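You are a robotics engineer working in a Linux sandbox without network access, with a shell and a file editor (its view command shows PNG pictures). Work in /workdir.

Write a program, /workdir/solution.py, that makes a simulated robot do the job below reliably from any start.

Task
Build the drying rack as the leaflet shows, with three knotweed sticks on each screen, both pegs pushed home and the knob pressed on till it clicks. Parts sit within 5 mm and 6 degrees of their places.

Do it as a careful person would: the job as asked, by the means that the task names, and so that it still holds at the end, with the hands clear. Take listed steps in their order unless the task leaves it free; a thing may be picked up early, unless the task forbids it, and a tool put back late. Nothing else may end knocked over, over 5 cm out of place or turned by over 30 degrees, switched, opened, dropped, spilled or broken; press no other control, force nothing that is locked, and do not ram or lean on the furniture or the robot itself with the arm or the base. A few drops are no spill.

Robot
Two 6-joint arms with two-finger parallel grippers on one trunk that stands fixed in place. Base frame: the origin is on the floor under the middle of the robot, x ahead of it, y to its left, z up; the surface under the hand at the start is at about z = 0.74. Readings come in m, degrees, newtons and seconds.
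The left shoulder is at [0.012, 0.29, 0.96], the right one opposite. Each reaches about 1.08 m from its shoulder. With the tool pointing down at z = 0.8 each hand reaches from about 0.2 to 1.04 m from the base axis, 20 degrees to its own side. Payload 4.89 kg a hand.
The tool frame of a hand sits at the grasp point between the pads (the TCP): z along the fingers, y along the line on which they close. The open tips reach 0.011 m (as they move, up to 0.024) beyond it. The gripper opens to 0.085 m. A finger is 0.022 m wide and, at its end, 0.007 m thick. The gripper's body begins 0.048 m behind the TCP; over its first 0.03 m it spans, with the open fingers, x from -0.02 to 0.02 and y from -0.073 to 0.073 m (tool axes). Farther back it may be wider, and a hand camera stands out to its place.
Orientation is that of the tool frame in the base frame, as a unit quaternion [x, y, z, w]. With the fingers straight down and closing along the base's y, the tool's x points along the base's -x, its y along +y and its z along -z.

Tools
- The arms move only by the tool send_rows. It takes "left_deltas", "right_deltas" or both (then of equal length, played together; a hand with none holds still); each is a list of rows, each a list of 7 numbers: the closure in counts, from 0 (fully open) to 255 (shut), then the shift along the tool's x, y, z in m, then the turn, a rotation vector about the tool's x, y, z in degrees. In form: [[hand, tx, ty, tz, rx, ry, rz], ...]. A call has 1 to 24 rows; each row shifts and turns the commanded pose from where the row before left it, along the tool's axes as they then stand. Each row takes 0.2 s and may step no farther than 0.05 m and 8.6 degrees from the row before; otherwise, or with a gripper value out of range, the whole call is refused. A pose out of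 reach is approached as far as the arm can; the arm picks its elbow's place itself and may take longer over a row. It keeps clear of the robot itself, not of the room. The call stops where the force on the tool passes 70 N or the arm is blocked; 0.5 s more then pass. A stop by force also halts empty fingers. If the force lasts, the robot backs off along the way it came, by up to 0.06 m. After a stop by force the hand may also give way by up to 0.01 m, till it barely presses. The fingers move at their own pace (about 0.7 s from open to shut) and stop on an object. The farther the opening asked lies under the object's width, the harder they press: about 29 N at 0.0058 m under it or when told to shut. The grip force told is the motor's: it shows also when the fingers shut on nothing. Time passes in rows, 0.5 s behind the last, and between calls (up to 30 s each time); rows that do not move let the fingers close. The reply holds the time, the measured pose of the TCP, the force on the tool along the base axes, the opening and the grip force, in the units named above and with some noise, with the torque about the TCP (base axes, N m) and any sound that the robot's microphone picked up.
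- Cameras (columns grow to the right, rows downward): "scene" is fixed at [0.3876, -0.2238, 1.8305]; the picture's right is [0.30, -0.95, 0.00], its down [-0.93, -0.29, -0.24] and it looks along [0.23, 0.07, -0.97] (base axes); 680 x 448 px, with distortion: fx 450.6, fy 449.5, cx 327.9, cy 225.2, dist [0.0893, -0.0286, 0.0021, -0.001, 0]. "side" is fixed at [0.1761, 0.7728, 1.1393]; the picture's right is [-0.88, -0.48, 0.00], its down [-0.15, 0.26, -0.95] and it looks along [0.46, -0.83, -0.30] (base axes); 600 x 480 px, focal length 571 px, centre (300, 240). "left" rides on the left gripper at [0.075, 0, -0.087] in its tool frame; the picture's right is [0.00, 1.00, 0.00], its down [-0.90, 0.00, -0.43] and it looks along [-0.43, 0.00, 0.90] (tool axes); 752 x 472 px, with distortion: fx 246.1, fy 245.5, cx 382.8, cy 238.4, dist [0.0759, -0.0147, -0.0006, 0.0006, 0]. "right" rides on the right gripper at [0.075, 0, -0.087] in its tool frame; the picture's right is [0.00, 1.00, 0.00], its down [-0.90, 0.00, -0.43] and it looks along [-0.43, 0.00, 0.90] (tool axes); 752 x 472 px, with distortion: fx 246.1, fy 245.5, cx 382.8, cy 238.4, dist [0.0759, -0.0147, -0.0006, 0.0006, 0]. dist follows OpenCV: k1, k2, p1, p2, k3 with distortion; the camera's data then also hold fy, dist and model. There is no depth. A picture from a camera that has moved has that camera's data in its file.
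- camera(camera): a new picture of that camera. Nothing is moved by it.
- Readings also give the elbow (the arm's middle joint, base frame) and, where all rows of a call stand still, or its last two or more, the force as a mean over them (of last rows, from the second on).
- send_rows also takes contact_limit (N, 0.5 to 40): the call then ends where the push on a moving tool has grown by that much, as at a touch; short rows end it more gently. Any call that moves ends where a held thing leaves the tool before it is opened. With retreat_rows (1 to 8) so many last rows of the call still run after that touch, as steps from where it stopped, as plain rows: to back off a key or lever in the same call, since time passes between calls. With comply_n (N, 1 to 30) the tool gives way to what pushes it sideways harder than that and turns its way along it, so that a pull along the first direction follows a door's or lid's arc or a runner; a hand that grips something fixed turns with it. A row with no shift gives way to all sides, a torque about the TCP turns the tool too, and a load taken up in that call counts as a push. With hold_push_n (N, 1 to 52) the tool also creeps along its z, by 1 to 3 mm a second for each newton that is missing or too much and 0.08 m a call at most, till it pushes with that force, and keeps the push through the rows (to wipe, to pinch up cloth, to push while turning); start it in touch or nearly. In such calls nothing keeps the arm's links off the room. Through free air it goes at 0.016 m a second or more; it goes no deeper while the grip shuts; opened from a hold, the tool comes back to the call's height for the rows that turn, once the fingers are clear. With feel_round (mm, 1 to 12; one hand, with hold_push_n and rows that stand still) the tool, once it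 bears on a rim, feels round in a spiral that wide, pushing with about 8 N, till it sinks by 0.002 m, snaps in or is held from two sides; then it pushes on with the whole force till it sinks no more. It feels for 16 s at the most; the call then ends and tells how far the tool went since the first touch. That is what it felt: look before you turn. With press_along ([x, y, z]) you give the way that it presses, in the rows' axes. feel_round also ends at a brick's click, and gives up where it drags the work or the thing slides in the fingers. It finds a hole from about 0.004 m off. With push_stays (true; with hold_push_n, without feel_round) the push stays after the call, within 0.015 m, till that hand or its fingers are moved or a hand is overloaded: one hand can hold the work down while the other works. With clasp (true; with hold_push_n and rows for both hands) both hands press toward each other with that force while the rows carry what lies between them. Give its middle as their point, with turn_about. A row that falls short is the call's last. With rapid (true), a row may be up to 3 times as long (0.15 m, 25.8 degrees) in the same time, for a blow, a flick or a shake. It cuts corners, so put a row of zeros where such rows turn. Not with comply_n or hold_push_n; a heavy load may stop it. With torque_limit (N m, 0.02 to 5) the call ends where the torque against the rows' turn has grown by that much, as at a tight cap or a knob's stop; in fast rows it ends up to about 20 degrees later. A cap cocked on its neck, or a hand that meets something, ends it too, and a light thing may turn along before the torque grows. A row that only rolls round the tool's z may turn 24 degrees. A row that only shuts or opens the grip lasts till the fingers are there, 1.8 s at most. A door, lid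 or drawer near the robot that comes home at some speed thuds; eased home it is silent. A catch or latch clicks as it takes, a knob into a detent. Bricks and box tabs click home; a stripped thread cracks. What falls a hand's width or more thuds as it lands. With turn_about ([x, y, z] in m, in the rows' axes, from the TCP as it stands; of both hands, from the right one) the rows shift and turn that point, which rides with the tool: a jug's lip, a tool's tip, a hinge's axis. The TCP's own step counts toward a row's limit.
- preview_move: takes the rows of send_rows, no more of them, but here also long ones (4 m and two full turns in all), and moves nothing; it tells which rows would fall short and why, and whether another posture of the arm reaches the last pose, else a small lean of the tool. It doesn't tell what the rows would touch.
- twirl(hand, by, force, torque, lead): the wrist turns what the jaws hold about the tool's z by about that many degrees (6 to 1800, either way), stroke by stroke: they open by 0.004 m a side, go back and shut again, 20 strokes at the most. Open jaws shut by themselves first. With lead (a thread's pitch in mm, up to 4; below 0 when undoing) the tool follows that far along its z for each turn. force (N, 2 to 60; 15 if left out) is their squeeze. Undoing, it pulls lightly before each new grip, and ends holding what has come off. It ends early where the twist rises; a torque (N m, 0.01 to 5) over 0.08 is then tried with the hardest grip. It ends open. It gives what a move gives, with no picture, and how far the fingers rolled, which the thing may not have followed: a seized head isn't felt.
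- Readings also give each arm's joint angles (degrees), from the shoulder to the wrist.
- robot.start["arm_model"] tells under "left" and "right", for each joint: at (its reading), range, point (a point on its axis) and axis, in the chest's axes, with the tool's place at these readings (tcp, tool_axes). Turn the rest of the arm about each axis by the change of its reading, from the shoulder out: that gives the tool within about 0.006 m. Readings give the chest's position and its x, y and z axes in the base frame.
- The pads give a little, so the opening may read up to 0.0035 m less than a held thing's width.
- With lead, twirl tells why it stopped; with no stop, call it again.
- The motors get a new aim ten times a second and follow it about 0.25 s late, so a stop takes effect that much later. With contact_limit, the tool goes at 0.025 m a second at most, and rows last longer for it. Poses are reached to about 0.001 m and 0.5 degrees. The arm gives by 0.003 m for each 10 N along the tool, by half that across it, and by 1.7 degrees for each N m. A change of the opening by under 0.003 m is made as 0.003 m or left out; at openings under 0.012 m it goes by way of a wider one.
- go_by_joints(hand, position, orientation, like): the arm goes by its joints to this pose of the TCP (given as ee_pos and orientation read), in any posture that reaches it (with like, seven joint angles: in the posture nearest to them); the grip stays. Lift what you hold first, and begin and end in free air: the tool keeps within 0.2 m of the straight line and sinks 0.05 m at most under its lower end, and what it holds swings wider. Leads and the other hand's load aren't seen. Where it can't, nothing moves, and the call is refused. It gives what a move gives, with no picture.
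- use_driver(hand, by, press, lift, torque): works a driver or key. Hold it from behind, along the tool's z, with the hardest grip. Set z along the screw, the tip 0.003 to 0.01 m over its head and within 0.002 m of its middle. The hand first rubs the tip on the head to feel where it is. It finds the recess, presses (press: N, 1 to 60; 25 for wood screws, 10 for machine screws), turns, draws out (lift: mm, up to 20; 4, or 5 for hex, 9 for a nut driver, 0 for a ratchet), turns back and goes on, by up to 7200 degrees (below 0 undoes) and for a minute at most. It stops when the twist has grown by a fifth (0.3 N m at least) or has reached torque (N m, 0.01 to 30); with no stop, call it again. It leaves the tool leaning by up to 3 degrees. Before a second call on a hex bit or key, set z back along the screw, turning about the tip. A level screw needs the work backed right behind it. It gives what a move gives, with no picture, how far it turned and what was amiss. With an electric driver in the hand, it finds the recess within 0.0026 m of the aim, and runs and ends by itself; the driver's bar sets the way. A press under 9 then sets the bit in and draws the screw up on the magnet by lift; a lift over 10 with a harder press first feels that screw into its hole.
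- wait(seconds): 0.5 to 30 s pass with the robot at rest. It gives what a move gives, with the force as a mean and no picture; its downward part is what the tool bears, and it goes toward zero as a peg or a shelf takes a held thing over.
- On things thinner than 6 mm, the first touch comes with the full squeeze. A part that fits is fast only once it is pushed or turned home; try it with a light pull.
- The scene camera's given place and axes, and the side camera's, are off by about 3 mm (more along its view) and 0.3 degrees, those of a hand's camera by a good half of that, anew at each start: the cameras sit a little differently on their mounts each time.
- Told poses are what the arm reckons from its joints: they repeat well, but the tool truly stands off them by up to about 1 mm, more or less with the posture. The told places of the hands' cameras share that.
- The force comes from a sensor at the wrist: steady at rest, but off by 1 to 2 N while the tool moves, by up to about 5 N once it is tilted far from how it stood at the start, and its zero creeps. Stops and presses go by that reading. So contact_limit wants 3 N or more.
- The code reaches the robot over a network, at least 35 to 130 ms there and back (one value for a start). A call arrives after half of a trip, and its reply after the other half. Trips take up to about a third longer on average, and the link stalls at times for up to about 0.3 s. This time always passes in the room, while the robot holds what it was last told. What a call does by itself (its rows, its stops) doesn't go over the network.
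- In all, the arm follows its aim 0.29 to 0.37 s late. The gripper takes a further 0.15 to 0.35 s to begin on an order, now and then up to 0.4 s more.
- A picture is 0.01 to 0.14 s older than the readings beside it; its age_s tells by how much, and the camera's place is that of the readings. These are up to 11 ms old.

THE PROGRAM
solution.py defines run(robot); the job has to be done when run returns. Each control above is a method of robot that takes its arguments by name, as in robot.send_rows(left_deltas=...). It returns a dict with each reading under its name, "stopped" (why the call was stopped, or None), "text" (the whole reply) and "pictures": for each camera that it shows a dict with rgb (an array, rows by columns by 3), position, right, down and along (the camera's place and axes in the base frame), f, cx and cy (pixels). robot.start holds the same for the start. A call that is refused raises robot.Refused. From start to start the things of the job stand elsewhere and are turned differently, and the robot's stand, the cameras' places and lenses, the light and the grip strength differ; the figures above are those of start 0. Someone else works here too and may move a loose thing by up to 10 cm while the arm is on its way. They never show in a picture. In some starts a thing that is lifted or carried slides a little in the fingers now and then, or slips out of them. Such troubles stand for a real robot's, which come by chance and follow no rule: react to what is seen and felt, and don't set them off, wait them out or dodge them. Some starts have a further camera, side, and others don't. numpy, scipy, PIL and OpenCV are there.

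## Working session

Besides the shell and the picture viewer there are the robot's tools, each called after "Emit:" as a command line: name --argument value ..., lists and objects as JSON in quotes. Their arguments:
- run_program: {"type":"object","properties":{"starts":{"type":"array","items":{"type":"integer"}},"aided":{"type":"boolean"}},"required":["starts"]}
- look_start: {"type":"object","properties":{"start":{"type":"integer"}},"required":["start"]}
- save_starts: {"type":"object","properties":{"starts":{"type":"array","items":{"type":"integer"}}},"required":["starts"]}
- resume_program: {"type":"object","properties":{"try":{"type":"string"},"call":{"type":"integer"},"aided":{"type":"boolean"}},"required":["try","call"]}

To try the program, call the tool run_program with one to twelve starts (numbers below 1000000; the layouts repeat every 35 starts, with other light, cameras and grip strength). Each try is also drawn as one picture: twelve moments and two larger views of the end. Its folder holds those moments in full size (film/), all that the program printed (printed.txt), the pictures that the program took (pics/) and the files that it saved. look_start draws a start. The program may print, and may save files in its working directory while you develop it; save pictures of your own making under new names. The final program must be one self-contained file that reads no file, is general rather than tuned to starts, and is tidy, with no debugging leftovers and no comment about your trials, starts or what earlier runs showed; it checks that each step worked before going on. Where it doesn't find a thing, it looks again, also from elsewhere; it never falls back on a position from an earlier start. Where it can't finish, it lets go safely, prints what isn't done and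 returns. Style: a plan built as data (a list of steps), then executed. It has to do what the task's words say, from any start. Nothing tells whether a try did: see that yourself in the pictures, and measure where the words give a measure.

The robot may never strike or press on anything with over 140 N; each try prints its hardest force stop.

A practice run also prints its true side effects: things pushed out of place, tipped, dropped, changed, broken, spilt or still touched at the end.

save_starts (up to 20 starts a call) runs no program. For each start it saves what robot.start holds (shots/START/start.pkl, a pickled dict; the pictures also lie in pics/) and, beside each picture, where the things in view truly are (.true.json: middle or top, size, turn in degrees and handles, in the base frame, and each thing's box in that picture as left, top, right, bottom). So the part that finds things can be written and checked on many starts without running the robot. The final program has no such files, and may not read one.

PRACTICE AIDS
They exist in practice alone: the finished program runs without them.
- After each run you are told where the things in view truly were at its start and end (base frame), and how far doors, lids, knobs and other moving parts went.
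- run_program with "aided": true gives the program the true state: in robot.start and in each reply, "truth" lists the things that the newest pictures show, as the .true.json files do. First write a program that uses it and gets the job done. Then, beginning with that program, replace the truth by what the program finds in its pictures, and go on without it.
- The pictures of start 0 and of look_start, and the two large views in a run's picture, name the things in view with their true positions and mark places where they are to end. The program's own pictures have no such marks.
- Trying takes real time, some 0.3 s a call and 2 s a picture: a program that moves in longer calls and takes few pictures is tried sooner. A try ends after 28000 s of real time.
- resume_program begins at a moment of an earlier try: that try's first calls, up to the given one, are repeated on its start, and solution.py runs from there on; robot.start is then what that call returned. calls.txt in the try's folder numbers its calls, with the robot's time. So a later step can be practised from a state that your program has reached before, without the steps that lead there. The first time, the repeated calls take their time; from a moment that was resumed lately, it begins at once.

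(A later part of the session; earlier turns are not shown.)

Emit:
run_program --starts '[12,13,14,15,16,17,18,19,20,21,22,23]'

```text
start 12: the program ran to its end; ended at 28 s after 17 calls; force stops 0; side effects: none; picture: runs/019_start12/film.png
truly, at the start (base frame, m): drying rack base middle [0.816, -0.065, 0.756], turned -86.0 degrees; rack side middle [0.613, -0.456, 0.848], turned -89.0 degrees; rack side middle [0.763, -0.445, 0.848], turned 91.0 degrees; top rail middle [0.687, -0.375, 0.755], turned 1.0 degrees; peeled knotweed stick middle [0.578, -0.02, 0.748], turned -158.0 degrees; peeled knotweed stick middle [0.652, -0.132, 0.748], turned 127.0 degrees; peeled knotweed stick middle [0.623, -0.266, 0.757], turned -89.0 degrees; peeled knotweed stick middle [0.654, -0.266, 0.757], turned -89.0 degrees; peeled knotweed stick middle [0.685, -0.265, 0.757], turned -89.0 degrees; peeled knotweed stick middle [0.716, -0.265, 0.757], turned -89.0 degrees; peeled knotweed stick middle [0.747, -0.265, 0.757], turned -89.0 degrees; peeled knotweed stick middle [0.888, -0.343, 0.748], turned 87.0 degrees; peeled knotweed stick middle [0.809, -0.264, 0.757], turned -89.0 degrees; slatted screen middle [0.624, 0.111, 0.76], turned -76.0 degrees; slatted screen middle [0.818, 0.124, 0.76], turned 179.0 degrees; slatted screen middle [0.78, 0.303, 0.76], turned -90.0 degrees
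truly, at the end (base frame, m): drying rack base middle [0.816, -0.065, 0.756], turned -86.0 degrees; rack side middle [0.613, -0.456, 0.848], turned -89.0 degrees; rack side middle [0.763, -0.445, 0.848], turned 91.0 degrees; top rail middle [0.687, -0.375, 0.755], turned 1.0 degrees; peeled knotweed stick middle [0.578, -0.02, 0.748], turned -158.0 degrees; peeled knotweed stick middle [0.652, -0.132, 0.748], turned 127.0 degrees; peeled knotweed stick middle [0.623, -0.266, 0.757], turned -89.0 degrees; peeled knotweed stick middle [0.654, -0.266, 0.757], turned -89.0 degrees; peeled knotweed stick middle [0.685, -0.265, 0.757], turned -89.0 degrees; peeled knotweed stick middle [0.716, -0.265, 0.757], turned -89.0 degrees; peeled knotweed stick middle [0.747, -0.265, 0.757], turned -89.0 degrees; peeled knotweed stick middle [0.888, -0.343, 0.748], turned 87.0 degrees; peeled knotweed stick middle [0.809, -0.264, 0.757], turned -89.0 degrees; slatted screen middle [0.624, 0.111, 0.76], turned -76.0 degrees; slatted screen middle [0.818, 0.124, 0.76], turned 179.0 degrees; slatted screen middle [0.78, 0.303, 0.76], turned -90.0 degrees

start 13: the program ran to its end; ended at 26 s after 17 calls; force stops 0; side effects: none; picture: runs/019_start13/film.png
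truly, at the start (base frame, m): drying rack base middle [0.664, -0.036, 0.756], turned 26.0 degrees; rack side middle [0.539, -0.41, 0.848], turned -90.0 degrees; rack side middle [0.689, -0.401, 0.848], turned 90.0 degrees; top rail middle [0.614, -0.331, 0.755], turned 0.0 degrees; peeled knotweed stick middle [0.469, -0.294, 0.757], turned 101.0 degrees; peeled knotweed stick middle [0.519, -0.221, 0.757], turned -90.0 degrees; peeled knotweed stick middle [0.55, -0.221, 0.757], turned -90.0 degrees; peeled knotweed stick middle [0.581, -0.221, 0.757], turned -90.0 degrees; peeled knotweed stick middle [0.612, -0.221, 0.757], turned -90.0 degrees; peeled knotweed stick middle [0.643, -0.221, 0.757], turned -90.0 degrees; peeled knotweed stick middle [0.674, -0.22, 0.757], turned -90.0 degrees; peeled knotweed stick middle [0.705, -0.22, 0.757], turned -90.0 degrees; peeled knotweed stick middle [0.736, -0.22, 0.757], turned -90.0 degrees; slatted screen middle [0.533, 0.2, 0.76], turned -90.0 degrees; slatted screen middle [0.727, 0.172, 0.76], turned 1.0 degrees; slatted screen middle [0.71, 0.35, 0.76], turned -70.0 degrees
truly, at the end (base frame, m): drying rack base middle [0.664, -0.036, 0.756], turned 26.0 degrees; rack side middle [0.539, -0.41, 0.848], turned -90.0 degrees; rack side middle [0.689, -0.401, 0.848], turned 90.0 degrees; top rail middle [0.614, -0.331, 0.755], turned 0.0 degrees; peeled knotweed stick middle [0.469, -0.294, 0.757], turned 101.0 degrees; peeled knotweed stick middle [0.519, -0.221, 0.757], turned -90.0 degrees; peeled knotweed stick middle [0.55, -0.221, 0.757], turned -90.0 degrees; peeled knotweed stick middle [0.581, -0.221, 0.757], turned -90.0 degrees; peeled knotweed stick middle [0.612, -0.221, 0.757], turned -90.0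 degrees; peeled knotweed stick middle [0.643, -0.221, 0.757], turned -90.0 degrees; peeled knotweed stick middle [0.674, -0.22, 0.757], turned -90.0 degrees; peeled knotweed stick middle [0.705, -0.22, 0.757], turned -90.0 degrees; peeled knotweed stick middle [0.736, -0.22, 0.757], turned -90.0 degrees; slatted screen middle [0.533, 0.2, 0.76], turned -90.0 degrees; slatted screen middle [0.727, 0.172, 0.76], turned 1.0 degrees; slatted screen middle [0.71, 0.35, 0.76], turned -70.0 degrees

start 14: the program ran to its end; ended at 29 s after 17 calls; force stops 0; side effects: none; picture: runs/019_start14/film.png
truly, at the start (base frame, m): drying rack base middle [0.819, -0.027, 0.756], turned -87.0 degrees; rack side middle [0.625, -0.41, 0.848], turned -86.0 degrees; rack side middle [0.774, -0.391, 0.848], turned 94.0 degrees; top rail middle [0.694, -0.326, 0.755], turned 4.0 degrees; peeled knotweed stick middle [0.562, -0.225, 0.757], turned -86.0 degrees; peeled knotweed stick middle [0.635, -0.121, 0.748], turned 175.0 degrees; peeled knotweed stick middle [0.624, -0.221, 0.757], turned -86.0 degrees; peeled knotweed stick middle [0.655, -0.218, 0.757], turned -86.0 degrees; peeled knotweed stick middle [0.686, -0.216, 0.757], turned -86.0 degrees; peeled knotweed stick middle [0.717, -0.214, 0.757], turned -86.0 degrees; peeled knotweed stick middle [0.748, -0.212, 0.757], turned -86.0 degrees; peeled knotweed stick middle [0.718, -0.085, 0.748], turned 100.0 degrees; peeled knotweed stick middle [0.912, -0.327, 0.748], turned 51.0 degrees; slatted screen middle [0.593, 0.034, 0.751], turned 17.0 degrees; slatted screen middle [0.805, 0.207, 0.76], turned -89.0 degrees; slatted screen middle [0.804, 0.36, 0.76], turned -89.0 degrees
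truly, at the end (base frame, m): drying rack base middle [0.819, -0.027, 0.756], turned -87.0 degrees; rack side middle [0.625, -0.41, 0.848], turned -86.0 degrees; rack side middle [0.774, -0.391, 0.848], turned 94.0 degrees; top rail middle [0.694, -0.326, 0.755], turned 4.0 degrees; peeled knotweed stick middle [0.562, -0.225, 0.757], turned -86.0 degrees; peeled knotweed stick middle [0.635, -0.121, 0.748], turned 175.0 degrees; peeled knotweed stick middle [0.624, -0.221, 0.757], turned -86.0 degrees; peeled knotweed stick middle [0.655, -0.218, 0.757], turned -86.0 degrees; peeled knotweed stick middle [0.686, -0.216, 0.757], turned -86.0 degrees; peeled knotweed stick middle [0.717, -0.214, 0.757], turned -86.0 degrees; peeled knotweed stick middle [0.748, -0.212, 0.757], turned -86.0 degrees; peeled knotweed stick middle [0.718, -0.085, 0.748], turned 100.0 degrees; peeled knotweed stick middle [0.912, -0.327, 0.748], turned 51.0 degrees; slatted screen middle [0.593, 0.034, 0.751], turned 17.0 degrees; slatted screen middle [0.805, 0.207, 0.76], turned -89.0 degrees; slatted screen middle [0.804, 0.36, 0.76], turned -89.0 degrees

start 15: the program ran to its end; ended at 29 s after 17 calls; force stops 0; side effects: none; picture: runs/019_start15/film.png
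truly, at the start (base frame, m): drying rack base middle [0.521, -0.15, 0.756], turned -98.0 degrees; rack side middle [0.371, -0.552, 0.848], turned -93.0 degrees; rack side middle [0.521, -0.551, 0.848], turned 87.0 degrees; top rail middle [0.45, -0.476, 0.755], turned -3.0 degrees; peeled knotweed stick middle [0.269, -0.237, 0.748], turned 88.0 degrees; peeled knotweed stick middle [0.345, -0.135, 0.748], turned -116.0 degrees; peeled knotweed stick middle [0.667, -0.44, 0.748], turned 133.0 degrees; peeled knotweed stick middle [0.423, -0.365, 0.757], turned -93.0 degrees; peeled knotweed stick middle [0.621, -0.188, 0.748], turned -87.0 degrees; peeled knotweed stick middle [0.485, -0.368, 0.757], turned -93.0 degrees; peeled knotweed stick middle [0.516, -0.369, 0.757], turned -93.0 degrees; peeled knotweed stick middle [0.547, -0.371, 0.757], turned -93.0 degrees; peeled knotweed stick middle [0.578, -0.372, 0.757], turned -93.0 degrees; slatted screen middle [0.342, 0.02, 0.76], turned -12.0 degrees; slatted screen middle [0.53, 0.05, 0.76], turned -90.0 degrees; slatted screen middle [0.53, 0.203, 0.76], turned -90.0 degrees
truly, at the end (base frame, m): drying rack base middle [0.521, -0.15, 0.756], turned -98.0 degrees; rack side middle [0.371, -0.552, 0.848], turned -93.0 degrees; rack side middle [0.521, -0.551, 0.848], turned 87.0 degrees; top rail middle [0.45, -0.476, 0.755], turned -3.0 degrees; peeled knotweed stick middle [0.269, -0.237, 0.748], turned 88.0 degrees; peeled knotweed stick middle [0.345, -0.135, 0.748], turned -116.0 degrees; peeled knotweed stick middle [0.667, -0.44, 0.748], turned 133.0 degrees; peeled knotweed stick middle [0.423, -0.365, 0.757], turned -93.0 degrees; peeled knotweed stick middle [0.621, -0.188, 0.748], turned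 -87.0 degrees; peeled knotweed stick middle [0.485, -0.368, 0.757], turned -93.0 degrees; peeled knotweed stick middle [0.516, -0.369, 0.757], turned -93.0 degrees; peeled knotweed stick middle [0.547, -0.371, 0.757], turned -93.0 degrees; peeled knotweed stick middle [0.578, -0.372, 0.757], turned -93.0 degrees; slatted screen middle [0.342, 0.02, 0.76], turned -12.0 degrees; slatted screen middle [0.53, 0.05, 0.76], turned -90.0 degrees; slatted screen middle [0.53, 0.203, 0.76], turned -90.0 degrees

start 16: the program ran to its end; ended at 27 s after 17 calls; force stops 0; side effects: none; picture: runs/019_start16/film.png
truly, at the start (base frame, m): drying rack base middle [0.756, -0.099, 0.756], turned 6.0 degrees; rack side middle [0.635, -0.444, 0.848], turned -90.0 degrees; rack side middle [0.785, -0.436, 0.848], turned 90.0 degrees; top rail middle [0.71, -0.365, 0.755], turned 0.0 degrees; peeled knotweed stick middle [0.534, -0.151, 0.748], turned -85.0 degrees; peeled knotweed stick middle [0.616, -0.255, 0.757], turned -90.0 degrees; peeled knotweed stick middle [0.647, -0.255, 0.757], turned -90.0 degrees; peeled knotweed stick middle [0.678, -0.255, 0.757], turned -90.0 degrees; peeled knotweed stick middle [0.709, -0.255, 0.757], turned -90.0 degrees; peeled knotweed stick middle [0.74, -0.255, 0.757], turned -90.0 degrees; peeled knotweed stick middle [0.771, -0.255, 0.757], turned -90.0 degrees; peeled knotweed stick middle [0.802, -0.255, 0.757], turned -90.0 degrees; peeled knotweed stick middle [0.898, -0.293, 0.748], turned -87.0 degrees; slatted screen middle [0.593, 0.137, 0.76], turned -172.0 degrees; slatted screen middle [0.774, 0.141, 0.76], turned -89.0 degrees; slatted screen middle [0.866, 0.307, 0.759], turned -83.0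 degrees
truly, at the end (base frame, m): drying rack base middle [0.756, -0.099, 0.756], turned 6.0 degrees; rack side middle [0.635, -0.444, 0.848], turned -90.0 degrees; rack side middle [0.785, -0.436, 0.848], turned 90.0 degrees; top rail middle [0.71, -0.365, 0.755], turned 0.0 degrees; peeled knotweed stick middle [0.534, -0.151, 0.748], turned -85.0 degrees; peeled knotweed stick middle [0.616, -0.255, 0.757], turned -90.0 degrees; peeled knotweed stick middle [0.647, -0.255, 0.757], turned -90.0 degrees; peeled knotweed stick middle [0.678, -0.255, 0.757], turned -90.0 degrees; peeled knotweed stick middle [0.709, -0.255, 0.757], turned -90.0 degrees; peeled knotweed stick middle [0.74, -0.255, 0.757], turned -90.0 degrees; peeled knotweed stick middle [0.771, -0.255, 0.757], turned -90.0 degrees; peeled knotweed stick middle [0.802, -0.255, 0.757], turned -90.0 degrees; peeled knotweed stick middle [0.898, -0.293, 0.748], turned -87.0 degrees; slatted screen middle [0.593, 0.137, 0.76], turned -172.0 degrees; slatted screen middle [0.774, 0.141, 0.76], turned -89.0 degrees; slatted screen middle [0.866, 0.307, 0.759], turned -83.0 degrees

start 17: the program ran to its end; ended at 26 s after 17 calls; force stops 0; side effects: none; picture: runs/019_start17/film.png
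truly, at the start (base frame, m): drying rack base middle [0.782, -0.145, 0.756], turned -87.0 degrees; rack side middle [0.635, -0.544, 0.848], turned -90.0 degrees; rack side middle [0.785, -0.536, 0.848], turned 90.0 degrees; top rail middle [0.71, -0.465, 0.755], turned 0.0 degrees; peeled knotweed stick middle [0.744, -0.638, 0.748], turned -57.0 degrees; peeled knotweed stick middle [0.616, -0.355, 0.757], turned -90.0 degrees; peeled knotweed stick middle [0.647, -0.355, 0.757], turned -90.0 degrees; peeled knotweed stick middle [0.633, -0.268, 0.748], turned 177.0 degrees; peeled knotweed stick middle [0.709, -0.355, 0.757], turned -90.0 degrees; peeled knotweed stick middle [0.74, -0.355, 0.757], turned -90.0 degrees; peeled knotweed stick middle [0.771, -0.355, 0.757], turned -90.0 degrees; peeled knotweed stick middle [0.879, -0.146, 0.748], turned 87.0 degrees; peeled knotweed stick middle [0.866, -0.409, 0.756], turned 3.0 degrees; slatted screen middle [0.626, 0.058, 0.76], turned -91.0 degrees; slatted screen middle [0.773, 0.055, 0.76], turned -91.0 degrees; slatted screen middle [0.865, 0.209, 0.759], turned -93.0 degrees
truly, at the end (base frame, m): drying rack base middle [0.782, -0.145, 0.756], turned -87.0 degrees; rack side middle [0.635, -0.544, 0.848], turned -90.0 degrees; rack side middle [0.785, -0.536, 0.848], turned 90.0 degrees; top rail middle [0.71, -0.465, 0.755], turned 0.0 degrees; peeled knotweed stick middle [0.744, -0.638, 0.748], turned -57.0 degrees; peeled knotweed stick middle [0.616, -0.355, 0.757], turned -90.0 degrees; peeled knotweed stick middle [0.647, -0.355, 0.757], turned -90.0 degrees; peeled knotweed stick middle [0.633, -0.268, 0.748], turned 177.0 degrees; peeled knotweed stick middle [0.709, -0.355, 0.757],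 turned -90.0 degrees; peeled knotweed stick middle [0.74, -0.355, 0.757], turned -90.0 degrees; peeled knotweed stick middle [0.771, -0.355, 0.757], turned -90.0 degrees; peeled knotweed stick middle [0.879, -0.146, 0.748], turned 87.0 degrees; peeled knotweed stick middle [0.866, -0.409, 0.756], turned 3.0 degrees; slatted screen middle [0.626, 0.058, 0.76], turned -91.0 degrees; slatted screen middle [0.773, 0.055, 0.76], turned -91.0 degrees; slatted screen middle [0.865, 0.209, 0.759], turned -93.0 degrees

start 18: the program ran to its end; ended at 26 s after 17 calls; force stops 0; side effects: none; picture: runs/019_start18/film.png
truly, at the start (base frame, m): drying rack base middle [0.718, -0.16, 0.756], turned 24.0 degrees; rack side middle [0.585, -0.544, 0.848], turned -90.0 degrees; rack side middle [0.735, -0.536, 0.848], turned 90.0 degrees; top rail middle [0.66, -0.465, 0.755], turned 0.0 degrees; peeled knotweed stick middle [0.495, -0.298, 0.748], turned -90.0 degrees; peeled knotweed stick middle [0.566, -0.355, 0.757], turned -90.0 degrees; peeled knotweed stick middle [0.597, -0.355, 0.757], turned -90.0 degrees; peeled knotweed stick middle [0.903, -0.439, 0.748], turned 144.0 degrees; peeled knotweed stick middle [0.659, -0.355, 0.757], turned -90.0 degrees; peeled knotweed stick middle [0.69, -0.355, 0.757], turned -90.0 degrees; peeled knotweed stick middle [0.721, -0.355, 0.757], turned -90.0 degrees; peeled knotweed stick middle [0.752, -0.355, 0.757], turned -90.0 degrees; peeled knotweed stick middle [0.783, -0.355, 0.757], turned -90.0 degrees; slatted screen middle [0.576, 0.04, 0.76], turned -92.0 degrees; slatted screen middle [0.723, 0.035, 0.76], turned -92.0 degrees; slatted screen middle [0.728, 0.188, 0.76], turned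 -92.0 degrees
truly, at the end (base frame, m): drying rack base middle [0.718, -0.16, 0.756], turned 24.0 degrees; rack side middle [0.585, -0.544, 0.848], turned -90.0 degrees; rack side middle [0.735, -0.536, 0.848], turned 90.0 degrees; top rail middle [0.66, -0.465, 0.755], turned 0.0 degrees; peeled knotweed stick middle [0.495, -0.298, 0.748], turned -90.0 degrees; peeled knotweed stick middle [0.566, -0.355, 0.757], turned -90.0 degrees; peeled knotweed stick middle [0.597, -0.355, 0.757], turned -90.0 degrees; peeled knotweed stick middle [0.903, -0.439, 0.748], turned 144.0 degrees; peeled knotweed stick middle [0.659, -0.355, 0.757], turned -90.0 degrees; peeled knotweed stick middle [0.69, -0.355, 0.757], turned -90.0 degrees; peeled knotweed stick middle [0.721, -0.355, 0.757], turned -90.0 degrees; peeled knotweed stick middle [0.752, -0.355, 0.757], turned -90.0 degrees; peeled knotweed stick middle [0.783, -0.355, 0.757], turned -90.0 degrees; slatted screen middle [0.576, 0.04, 0.76], turned -92.0 degrees; slatted screen middle [0.723, 0.035, 0.76], turned -92.0 degrees; slatted screen middle [0.728, 0.188, 0.76], turned -92.0 degrees

start 19: the program ran to its end; ended at 27 s after 17 calls; force stops 0; side effects: none; picture: runs/019_start19/film.png
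truly, at the start (base frame, m): drying rack base middle [0.764, -0.214, 0.756], turned -91.0 degrees; rack side middle [0.585, -0.594, 0.848], turned -90.0 degrees; rack side middle [0.735, -0.586, 0.848], turned 90.0 degrees; top rail middle [0.66, -0.515, 0.755], turned 0.0 degrees; peeled knotweed stick middle [0.479, -0.38, 0.748], turned -88.0 degrees; peeled knotweed stick middle [0.567, -0.405, 0.757], turned -90.0 degrees; peeled knotweed stick middle [0.598, -0.405, 0.757], turned -90.0 degrees; peeled knotweed stick middle [0.629, -0.405, 0.757], turned -90.0 degrees; peeled knotweed stick middle [0.66, -0.405, 0.757], turned -90.0 degrees; peeled knotweed stick middle [0.617, -0.284, 0.748], turned 19.0 degrees; peeled knotweed stick middle [0.722, -0.405, 0.757], turned -90.0 degrees; peeled knotweed stick middle [0.753, -0.405, 0.757], turned -90.0 degrees; peeled knotweed stick middle [0.841, -0.464, 0.754], turned -176.0 degrees; slatted screen middle [0.547, 0.011, 0.76], turned -166.0 degrees; slatted screen middle [0.719, 0.006, 0.76], turned -89.0 degrees; slatted screen middle [0.717, 0.159, 0.76], turned -89.0 degrees
truly, at the end (base frame, m): drying rack base middle [0.764, -0.214, 0.756], turned -91.0 degrees; rack side middle [0.585, -0.594, 0.848], turned -90.0 degrees; rack side middle [0.735, -0.586, 0.848], turned 90.0 degrees; top rail middle [0.66, -0.515, 0.755], turned 0.0 degrees; peeled knotweed stick middle [0.479, -0.38, 0.748], turned -88.0 degrees; peeled knotweed stick middle [0.567, -0.405, 0.757], turned -90.0 degrees; peeled knotweed stick middle [0.598, -0.405, 0.757], turned -90.0 degrees; peeled knotweed stick middle [0.629, -0.405, 0.757], turned -90.0 degrees; peeled knotweed stick middle [0.66, -0.405, 0.757],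 turned -90.0 degrees; peeled knotweed stick middle [0.617, -0.284, 0.748], turned 19.0 degrees; peeled knotweed stick middle [0.722, -0.405, 0.757], turned -90.0 degrees; peeled knotweed stick middle [0.753, -0.405, 0.757], turned -90.0 degrees; peeled knotweed stick middle [0.841, -0.464, 0.754], turned -176.0 degrees; slatted screen middle [0.547, 0.011, 0.76], turned -166.0 degrees; slatted screen middle [0.719, 0.006, 0.76], turned -89.0 degrees; slatted screen middle [0.717, 0.159, 0.76], turned -89.0 degrees

start 20: the program ran to its end; ended at 26 s after 17 calls; force stops 0; side effects: none; picture: runs/019_start20/film.png
truly, at the start (base frame, m): drying rack base middle [0.674, -0.158, 0.756], turned -100.0 degrees; rack side middle [0.528, -0.548, 0.848], turned -91.0 degrees; rack side middle [0.678, -0.542, 0.848], turned 89.0 degrees; top rail middle [0.605, -0.47, 0.755], turned -1.0 degrees; peeled knotweed stick middle [0.432, -0.194, 0.748], turned -100.0 degrees; peeled knotweed stick middle [0.513, -0.358, 0.757], turned -91.0 degrees; peeled knotweed stick middle [0.544, -0.359, 0.757], turned -91.0 degrees; peeled knotweed stick middle [0.569, -0.23, 0.748], turned -87.0 degrees; peeled knotweed stick middle [0.494, -0.105, 0.748], turned -74.0 degrees; peeled knotweed stick middle [0.637, -0.361, 0.757], turned -91.0 degrees; peeled knotweed stick middle [0.668, -0.361, 0.757], turned -91.0 degrees; peeled knotweed stick middle [0.699, -0.362, 0.757], turned -91.0 degrees; peeled knotweed stick middle [0.778, -0.423, 0.754], turned 155.0 degrees; slatted screen middle [0.537, 0.049, 0.76], turned -90.0 degrees; slatted screen middle [0.684, 0.05, 0.76], turned -90.0 degrees; slatted screen middle [0.683, 0.203, 0.76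], turned -90.0 degrees
truly, at the end (base frame, m): drying rack base middle [0.674, -0.158, 0.756], turned -100.0 degrees; rack side middle [0.528, -0.548, 0.848], turned -91.0 degrees; rack side middle [0.678, -0.542, 0.848], turned 89.0 degrees; top rail middle [0.605, -0.47, 0.755], turned -1.0 degrees; peeled knotweed stick middle [0.432, -0.194, 0.748], turned -100.0 degrees; peeled knotweed stick middle [0.513, -0.358, 0.757], turned -91.0 degrees; peeled knotweed stick middle [0.544, -0.359, 0.757], turned -91.0 degrees; peeled knotweed stick middle [0.569, -0.23, 0.748], turned -87.0 degrees; peeled knotweed stick middle [0.494, -0.105, 0.748], turned -74.0 degrees; peeled knotweed stick middle [0.637, -0.361, 0.757], turned -91.0 degrees; peeled knotweed stick middle [0.668, -0.361, 0.757], turned -91.0 degrees; peeled knotweed stick middle [0.699, -0.362, 0.757], turned -91.0 degrees; peeled knotweed stick middle [0.778, -0.423, 0.754], turned 155.0 degrees; slatted screen middle [0.537, 0.049, 0.76], turned -90.0 degrees; slatted screen middle [0.684, 0.05, 0.76], turned -90.0 degrees; slatted screen middle [0.683, 0.203, 0.76], turned -90.0 degrees

start 21: the program ran to its end; ended at 28 s after 17 calls; force stops 0; side effects: none; picture: runs/019_start21/film.png
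truly, at the start (base frame, m): drying rack base middle [0.717, -0.177, 0.756], turned 177.0 degrees; rack side middle [0.585, -0.544, 0.848], turned -90.0 degrees; rack side middle [0.735, -0.536, 0.848], turned 90.0 degrees; top rail middle [0.702, -0.454, 0.755], turned 178.0 degrees; peeled knotweed stick middle [0.69, -0.605, 0.748], turned 6.0 degrees; peeled knotweed stick middle [0.566, -0.355, 0.757], turned -90.0 degrees; peeled knotweed stick middle [0.597, -0.355, 0.757], turned -90.0 degrees; peeled knotweed stick middle [0.628, -0.355, 0.757], turned -90.0 degrees; peeled knotweed stick middle [0.659, -0.355, 0.757], turned -90.0 degrees; peeled knotweed stick middle [0.69, -0.355, 0.757], turned -90.0 degrees; peeled knotweed stick middle [0.721, -0.355, 0.757], turned -90.0 degrees; peeled knotweed stick middle [0.832, -0.322, 0.748], turned 90.0 degrees; peeled knotweed stick middle [0.783, -0.355, 0.757], turned -90.0 degrees; slatted screen middle [0.585, 0.029, 0.76], turned -94.0 degrees; slatted screen middle [0.738, -0.005, 0.76], turned -89.0 degrees; slatted screen middle [0.798, 0.173, 0.76], turned 174.0 degrees
truly, at the end (base frame, m): drying rack base middle [0.717, -0.177, 0.756], turned 177.0 degrees; rack side middle [0.585, -0.544, 0.848], turned -90.0 degrees; rack side middle [0.735, -0.536, 0.848], turned 90.0 degrees; top rail middle [0.702, -0.454, 0.755], turned 178.0 degrees; peeled knotweed stick middle [0.69, -0.605, 0.748], turned 6.0 degrees; peeled knotweed stick middle [0.566, -0.355, 0.757], turned -90.0 degrees; peeled knotweed stick middle [0.597, -0.355, 0.757], turned -90.0 degrees; peeled knotweed stick middle [0.628, -0.355, 0.757], turned -90.0 degrees; peeled knotweed stick middle [0.659, -0.355, 0.757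], turned -90.0 degrees; peeled knotweed stick middle [0.69, -0.355, 0.757], turned -90.0 degrees; peeled knotweed stick middle [0.721, -0.355, 0.757], turned -90.0 degrees; peeled knotweed stick middle [0.832, -0.322, 0.748], turned 90.0 degrees; peeled knotweed stick middle [0.783, -0.355, 0.757], turned -90.0 degrees; slatted screen middle [0.585, 0.029, 0.76], turned -94.0 degrees; slatted screen middle [0.738, -0.005, 0.76], turned -89.0 degrees; slatted screen middle [0.798, 0.173, 0.76], turned 174.0 degrees

start 22: the program ran to its end; ended at 29 s after 17 calls; force stops 0; side effects: none; picture: runs/019_start22/film.png
truly, at the start (base frame, m): drying rack base middle [0.664, -0.088, 0.756], turned -14.0 degrees; rack side middle [0.526, -0.496, 0.848], turned -91.0 degrees; rack side middle [0.676, -0.49, 0.848], turned 89.0 degrees; top rail middle [0.602, -0.418, 0.755], turned -1.0 degrees; peeled knotweed stick middle [0.475, -0.048, 0.748], turned 144.0 degrees; peeled knotweed stick middle [0.5, -0.213, 0.748], turned 19.0 degrees; peeled knotweed stick middle [0.541, -0.307, 0.757], turned -91.0 degrees; peeled knotweed stick middle [0.572, -0.307, 0.757], turned -91.0 degrees; peeled knotweed stick middle [0.603, -0.308, 0.757], turned -91.0 degrees; peeled knotweed stick middle [0.634, -0.308, 0.757], turned -91.0 degrees; peeled knotweed stick middle [0.665, -0.309, 0.757], turned -91.0 degrees; peeled knotweed stick middle [0.696, -0.309, 0.757], turned -91.0 degrees; peeled knotweed stick middle [0.798, -0.316, 0.748], turned -86.0 degrees; slatted screen middle [0.506, 0.103, 0.76], turned 26.0 degrees; slatted screen middle [0.686, 0.081, 0.76], turned 88.0 degrees; slatted screen middle [0.68, 0.253, 0.76], turned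 -90.0 degrees
truly, at the end (base frame, m): drying rack base middle [0.664, -0.088, 0.756], turned -14.0 degrees; rack side middle [0.526, -0.496, 0.848], turned -91.0 degrees; rack side middle [0.676, -0.49, 0.848], turned 89.0 degrees; top rail middle [0.602, -0.418, 0.755], turned -1.0 degrees; peeled knotweed stick middle [0.475, -0.048, 0.748], turned 144.0 degrees; peeled knotweed stick middle [0.5, -0.213, 0.748], turned 19.0 degrees; peeled knotweed stick middle [0.541, -0.307, 0.757], turned -91.0 degrees; peeled knotweed stick middle [0.572, -0.307, 0.757], turned -91.0 degrees; peeled knotweed stick middle [0.603, -0.308, 0.757], turned -91.0 degrees; peeled knotweed stick middle [0.634, -0.308, 0.757], turned -91.0 degrees; peeled knotweed stick middle [0.665, -0.309, 0.757], turned -91.0 degrees; peeled knotweed stick middle [0.696, -0.309, 0.757], turned -91.0 degrees; peeled knotweed stick middle [0.798, -0.316, 0.748], turned -86.0 degrees; slatted screen middle [0.506, 0.103, 0.76], turned 26.0 degrees; slatted screen middle [0.686, 0.081, 0.76], turned 88.0 degrees; slatted screen middle [0.68, 0.253, 0.76], turned -90.0 degrees

start 23: the program ran to its end; ended at 27 s after 17 calls; force stops 0; side effects: none; picture: runs/019_start23/film.png
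truly, at the start (base frame, m): drying rack base middle [0.686, -0.097, 0.756], turned -89.0 degrees; rack side middle [0.535, -0.494, 0.848], turned -90.0 degrees; rack side middle [0.685, -0.486, 0.848], turned 90.0 degrees; top rail middle [0.61, -0.415, 0.755], turned 0.0 degrees; peeled knotweed stick middle [0.581, -0.581, 0.748], turned 129.0 degrees; peeled knotweed stick middle [0.516, -0.305, 0.757], turned -90.0 degrees; peeled knotweed stick middle [0.547, -0.305, 0.757], turned -90.0 degrees; peeled knotweed stick middle [0.578, -0.305, 0.757], turned -90.0 degrees; peeled knotweed stick middle [0.537, -0.211, 0.748], turned 8.0 degrees; peeled knotweed stick middle [0.64, -0.305, 0.757], turned -90.0 degrees; peeled knotweed stick middle [0.671, -0.305, 0.757], turned -90.0 degrees; peeled knotweed stick middle [0.781, -0.202, 0.748], turned 91.0 degrees; peeled knotweed stick middle [0.733, -0.305, 0.757], turned -90.0 degrees; slatted screen middle [0.546, 0.098, 0.76], turned -87.0 degrees; slatted screen middle [0.693, 0.106, 0.76], turned -87.0 degrees; slatted screen middle [0.685, 0.259, 0.76], turned -87.0 degrees
truly, at the end (base frame, m): drying rack base middle [0.686, -0.097, 0.756], turned -89.0 degrees; rack side middle [0.535, -0.494, 0.848], turned -90.0 degrees; rack side middle [0.685, -0.486, 0.848], turned 90.0 degrees; top rail middle [0.61, -0.415, 0.755], turned 0.0 degrees; peeled knotweed stick middle [0.516, -0.305, 0.757], turned -90.0 degrees; peeled knotweed stick middle [0.547, -0.305, 0.757], turned -90.0 degrees; peeled knotweed stick middle [0.578, -0.305, 0.757], turned -90.0 degrees; peeled knotweed stick middle [0.537, -0.211, 0.748], turned 8.0 degrees; peeled knotweed stick middle [0.64, -0.305, 0.757], turned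 -90.0 degrees; peeled knotweed stick middle [0.671, -0.305, 0.757], turned -90.0 degrees; peeled knotweed stick middle [0.781, -0.202, 0.748], turned 91.0 degrees; peeled knotweed stick middle [0.733, -0.305, 0.757], turned -90.0 degrees; slatted screen middle [0.546, 0.098, 0.76], turned -87.0 degrees; slatted screen middle [0.693, 0.106, 0.76], turned -87.0 degrees; slatted screen middle [0.685, 0.259, 0.76], turned -87.0 degrees; bamboo peg middle [0.497, 0.314, 0.758], turned 99.0 degrees
```

```bash
cd /workdir; for r in runs/019_*; do echo $r $(grep found $r/log.txt | awk '{print $3}' | sort | uniq -c | tr -s ' \n' ' ') $(grep END $r/log.txt); done
```

```text
runs/019_start12 1 base 2 knob 1 leaflet 2 mat 2 peg 1 rail 3 screen 2 side 9 stick [17] END cpu 20 real 83
runs/019_start13 1 base 2 knob 1 leaflet 2 mat 2 peg 1 rail 3 screen 2 side 9 stick [17] END cpu 19 real 78
runs/019_start14 1 base 1 knob 1 leaflet 2 mat 2 peg 1 rail 3 screen 2 side 9 stick [17] END cpu 19 real 84
runs/019_start15 1 base 2 knob 1 leaflet 2 mat 2 peg 1 rail 3 screen 2 side 9 stick [17] END cpu 18 real 72
runs/019_start16 1 base 2 knob 1 leaflet 2 mat 2 peg 1 rail 2 screen 2 side 9 stick [17] END cpu 19 real 79
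runs/019_start17 1 base 1 knob 1 leaflet 2 mat 2 peg 1 rail 3 screen 2 side 9 stick [17] END cpu 18 real 69
runs/019_start18 1 base 1 knob 1 leaflet 2 mat 2 peg 1 rail 3 screen 2 side 9 stick [17] END cpu 19 real 76
runs/019_start19 1 base 2 knob 1 leaflet 2 mat 2 peg 1 rail 3 screen 2 side 9 stick [17] END cpu 21 real 83
runs/019_start20 1 base 2 knob 1 leaflet 2 mat 2 peg 1 rail 3 screen 2 side 9 stick [17] END cpu 18 real 64
runs/019_start21 1 base 2 knob 1 leaflet 2 mat 2 peg 1 rail 3 screen 2 side 9 stick [17] END cpu 19 real 80
runs/019_start22 1 base 1 knob 1 leaflet 2 mat 2 peg 1 rail 3 screen 2 side 9 stick [17] END cpu 19 real 74
runs/019_start23 1 base 2 knob 1 leaflet 2 mat 2 peg 1 rail 3 screen 2 side 9 stick [17] END cpu 19 real 79
```

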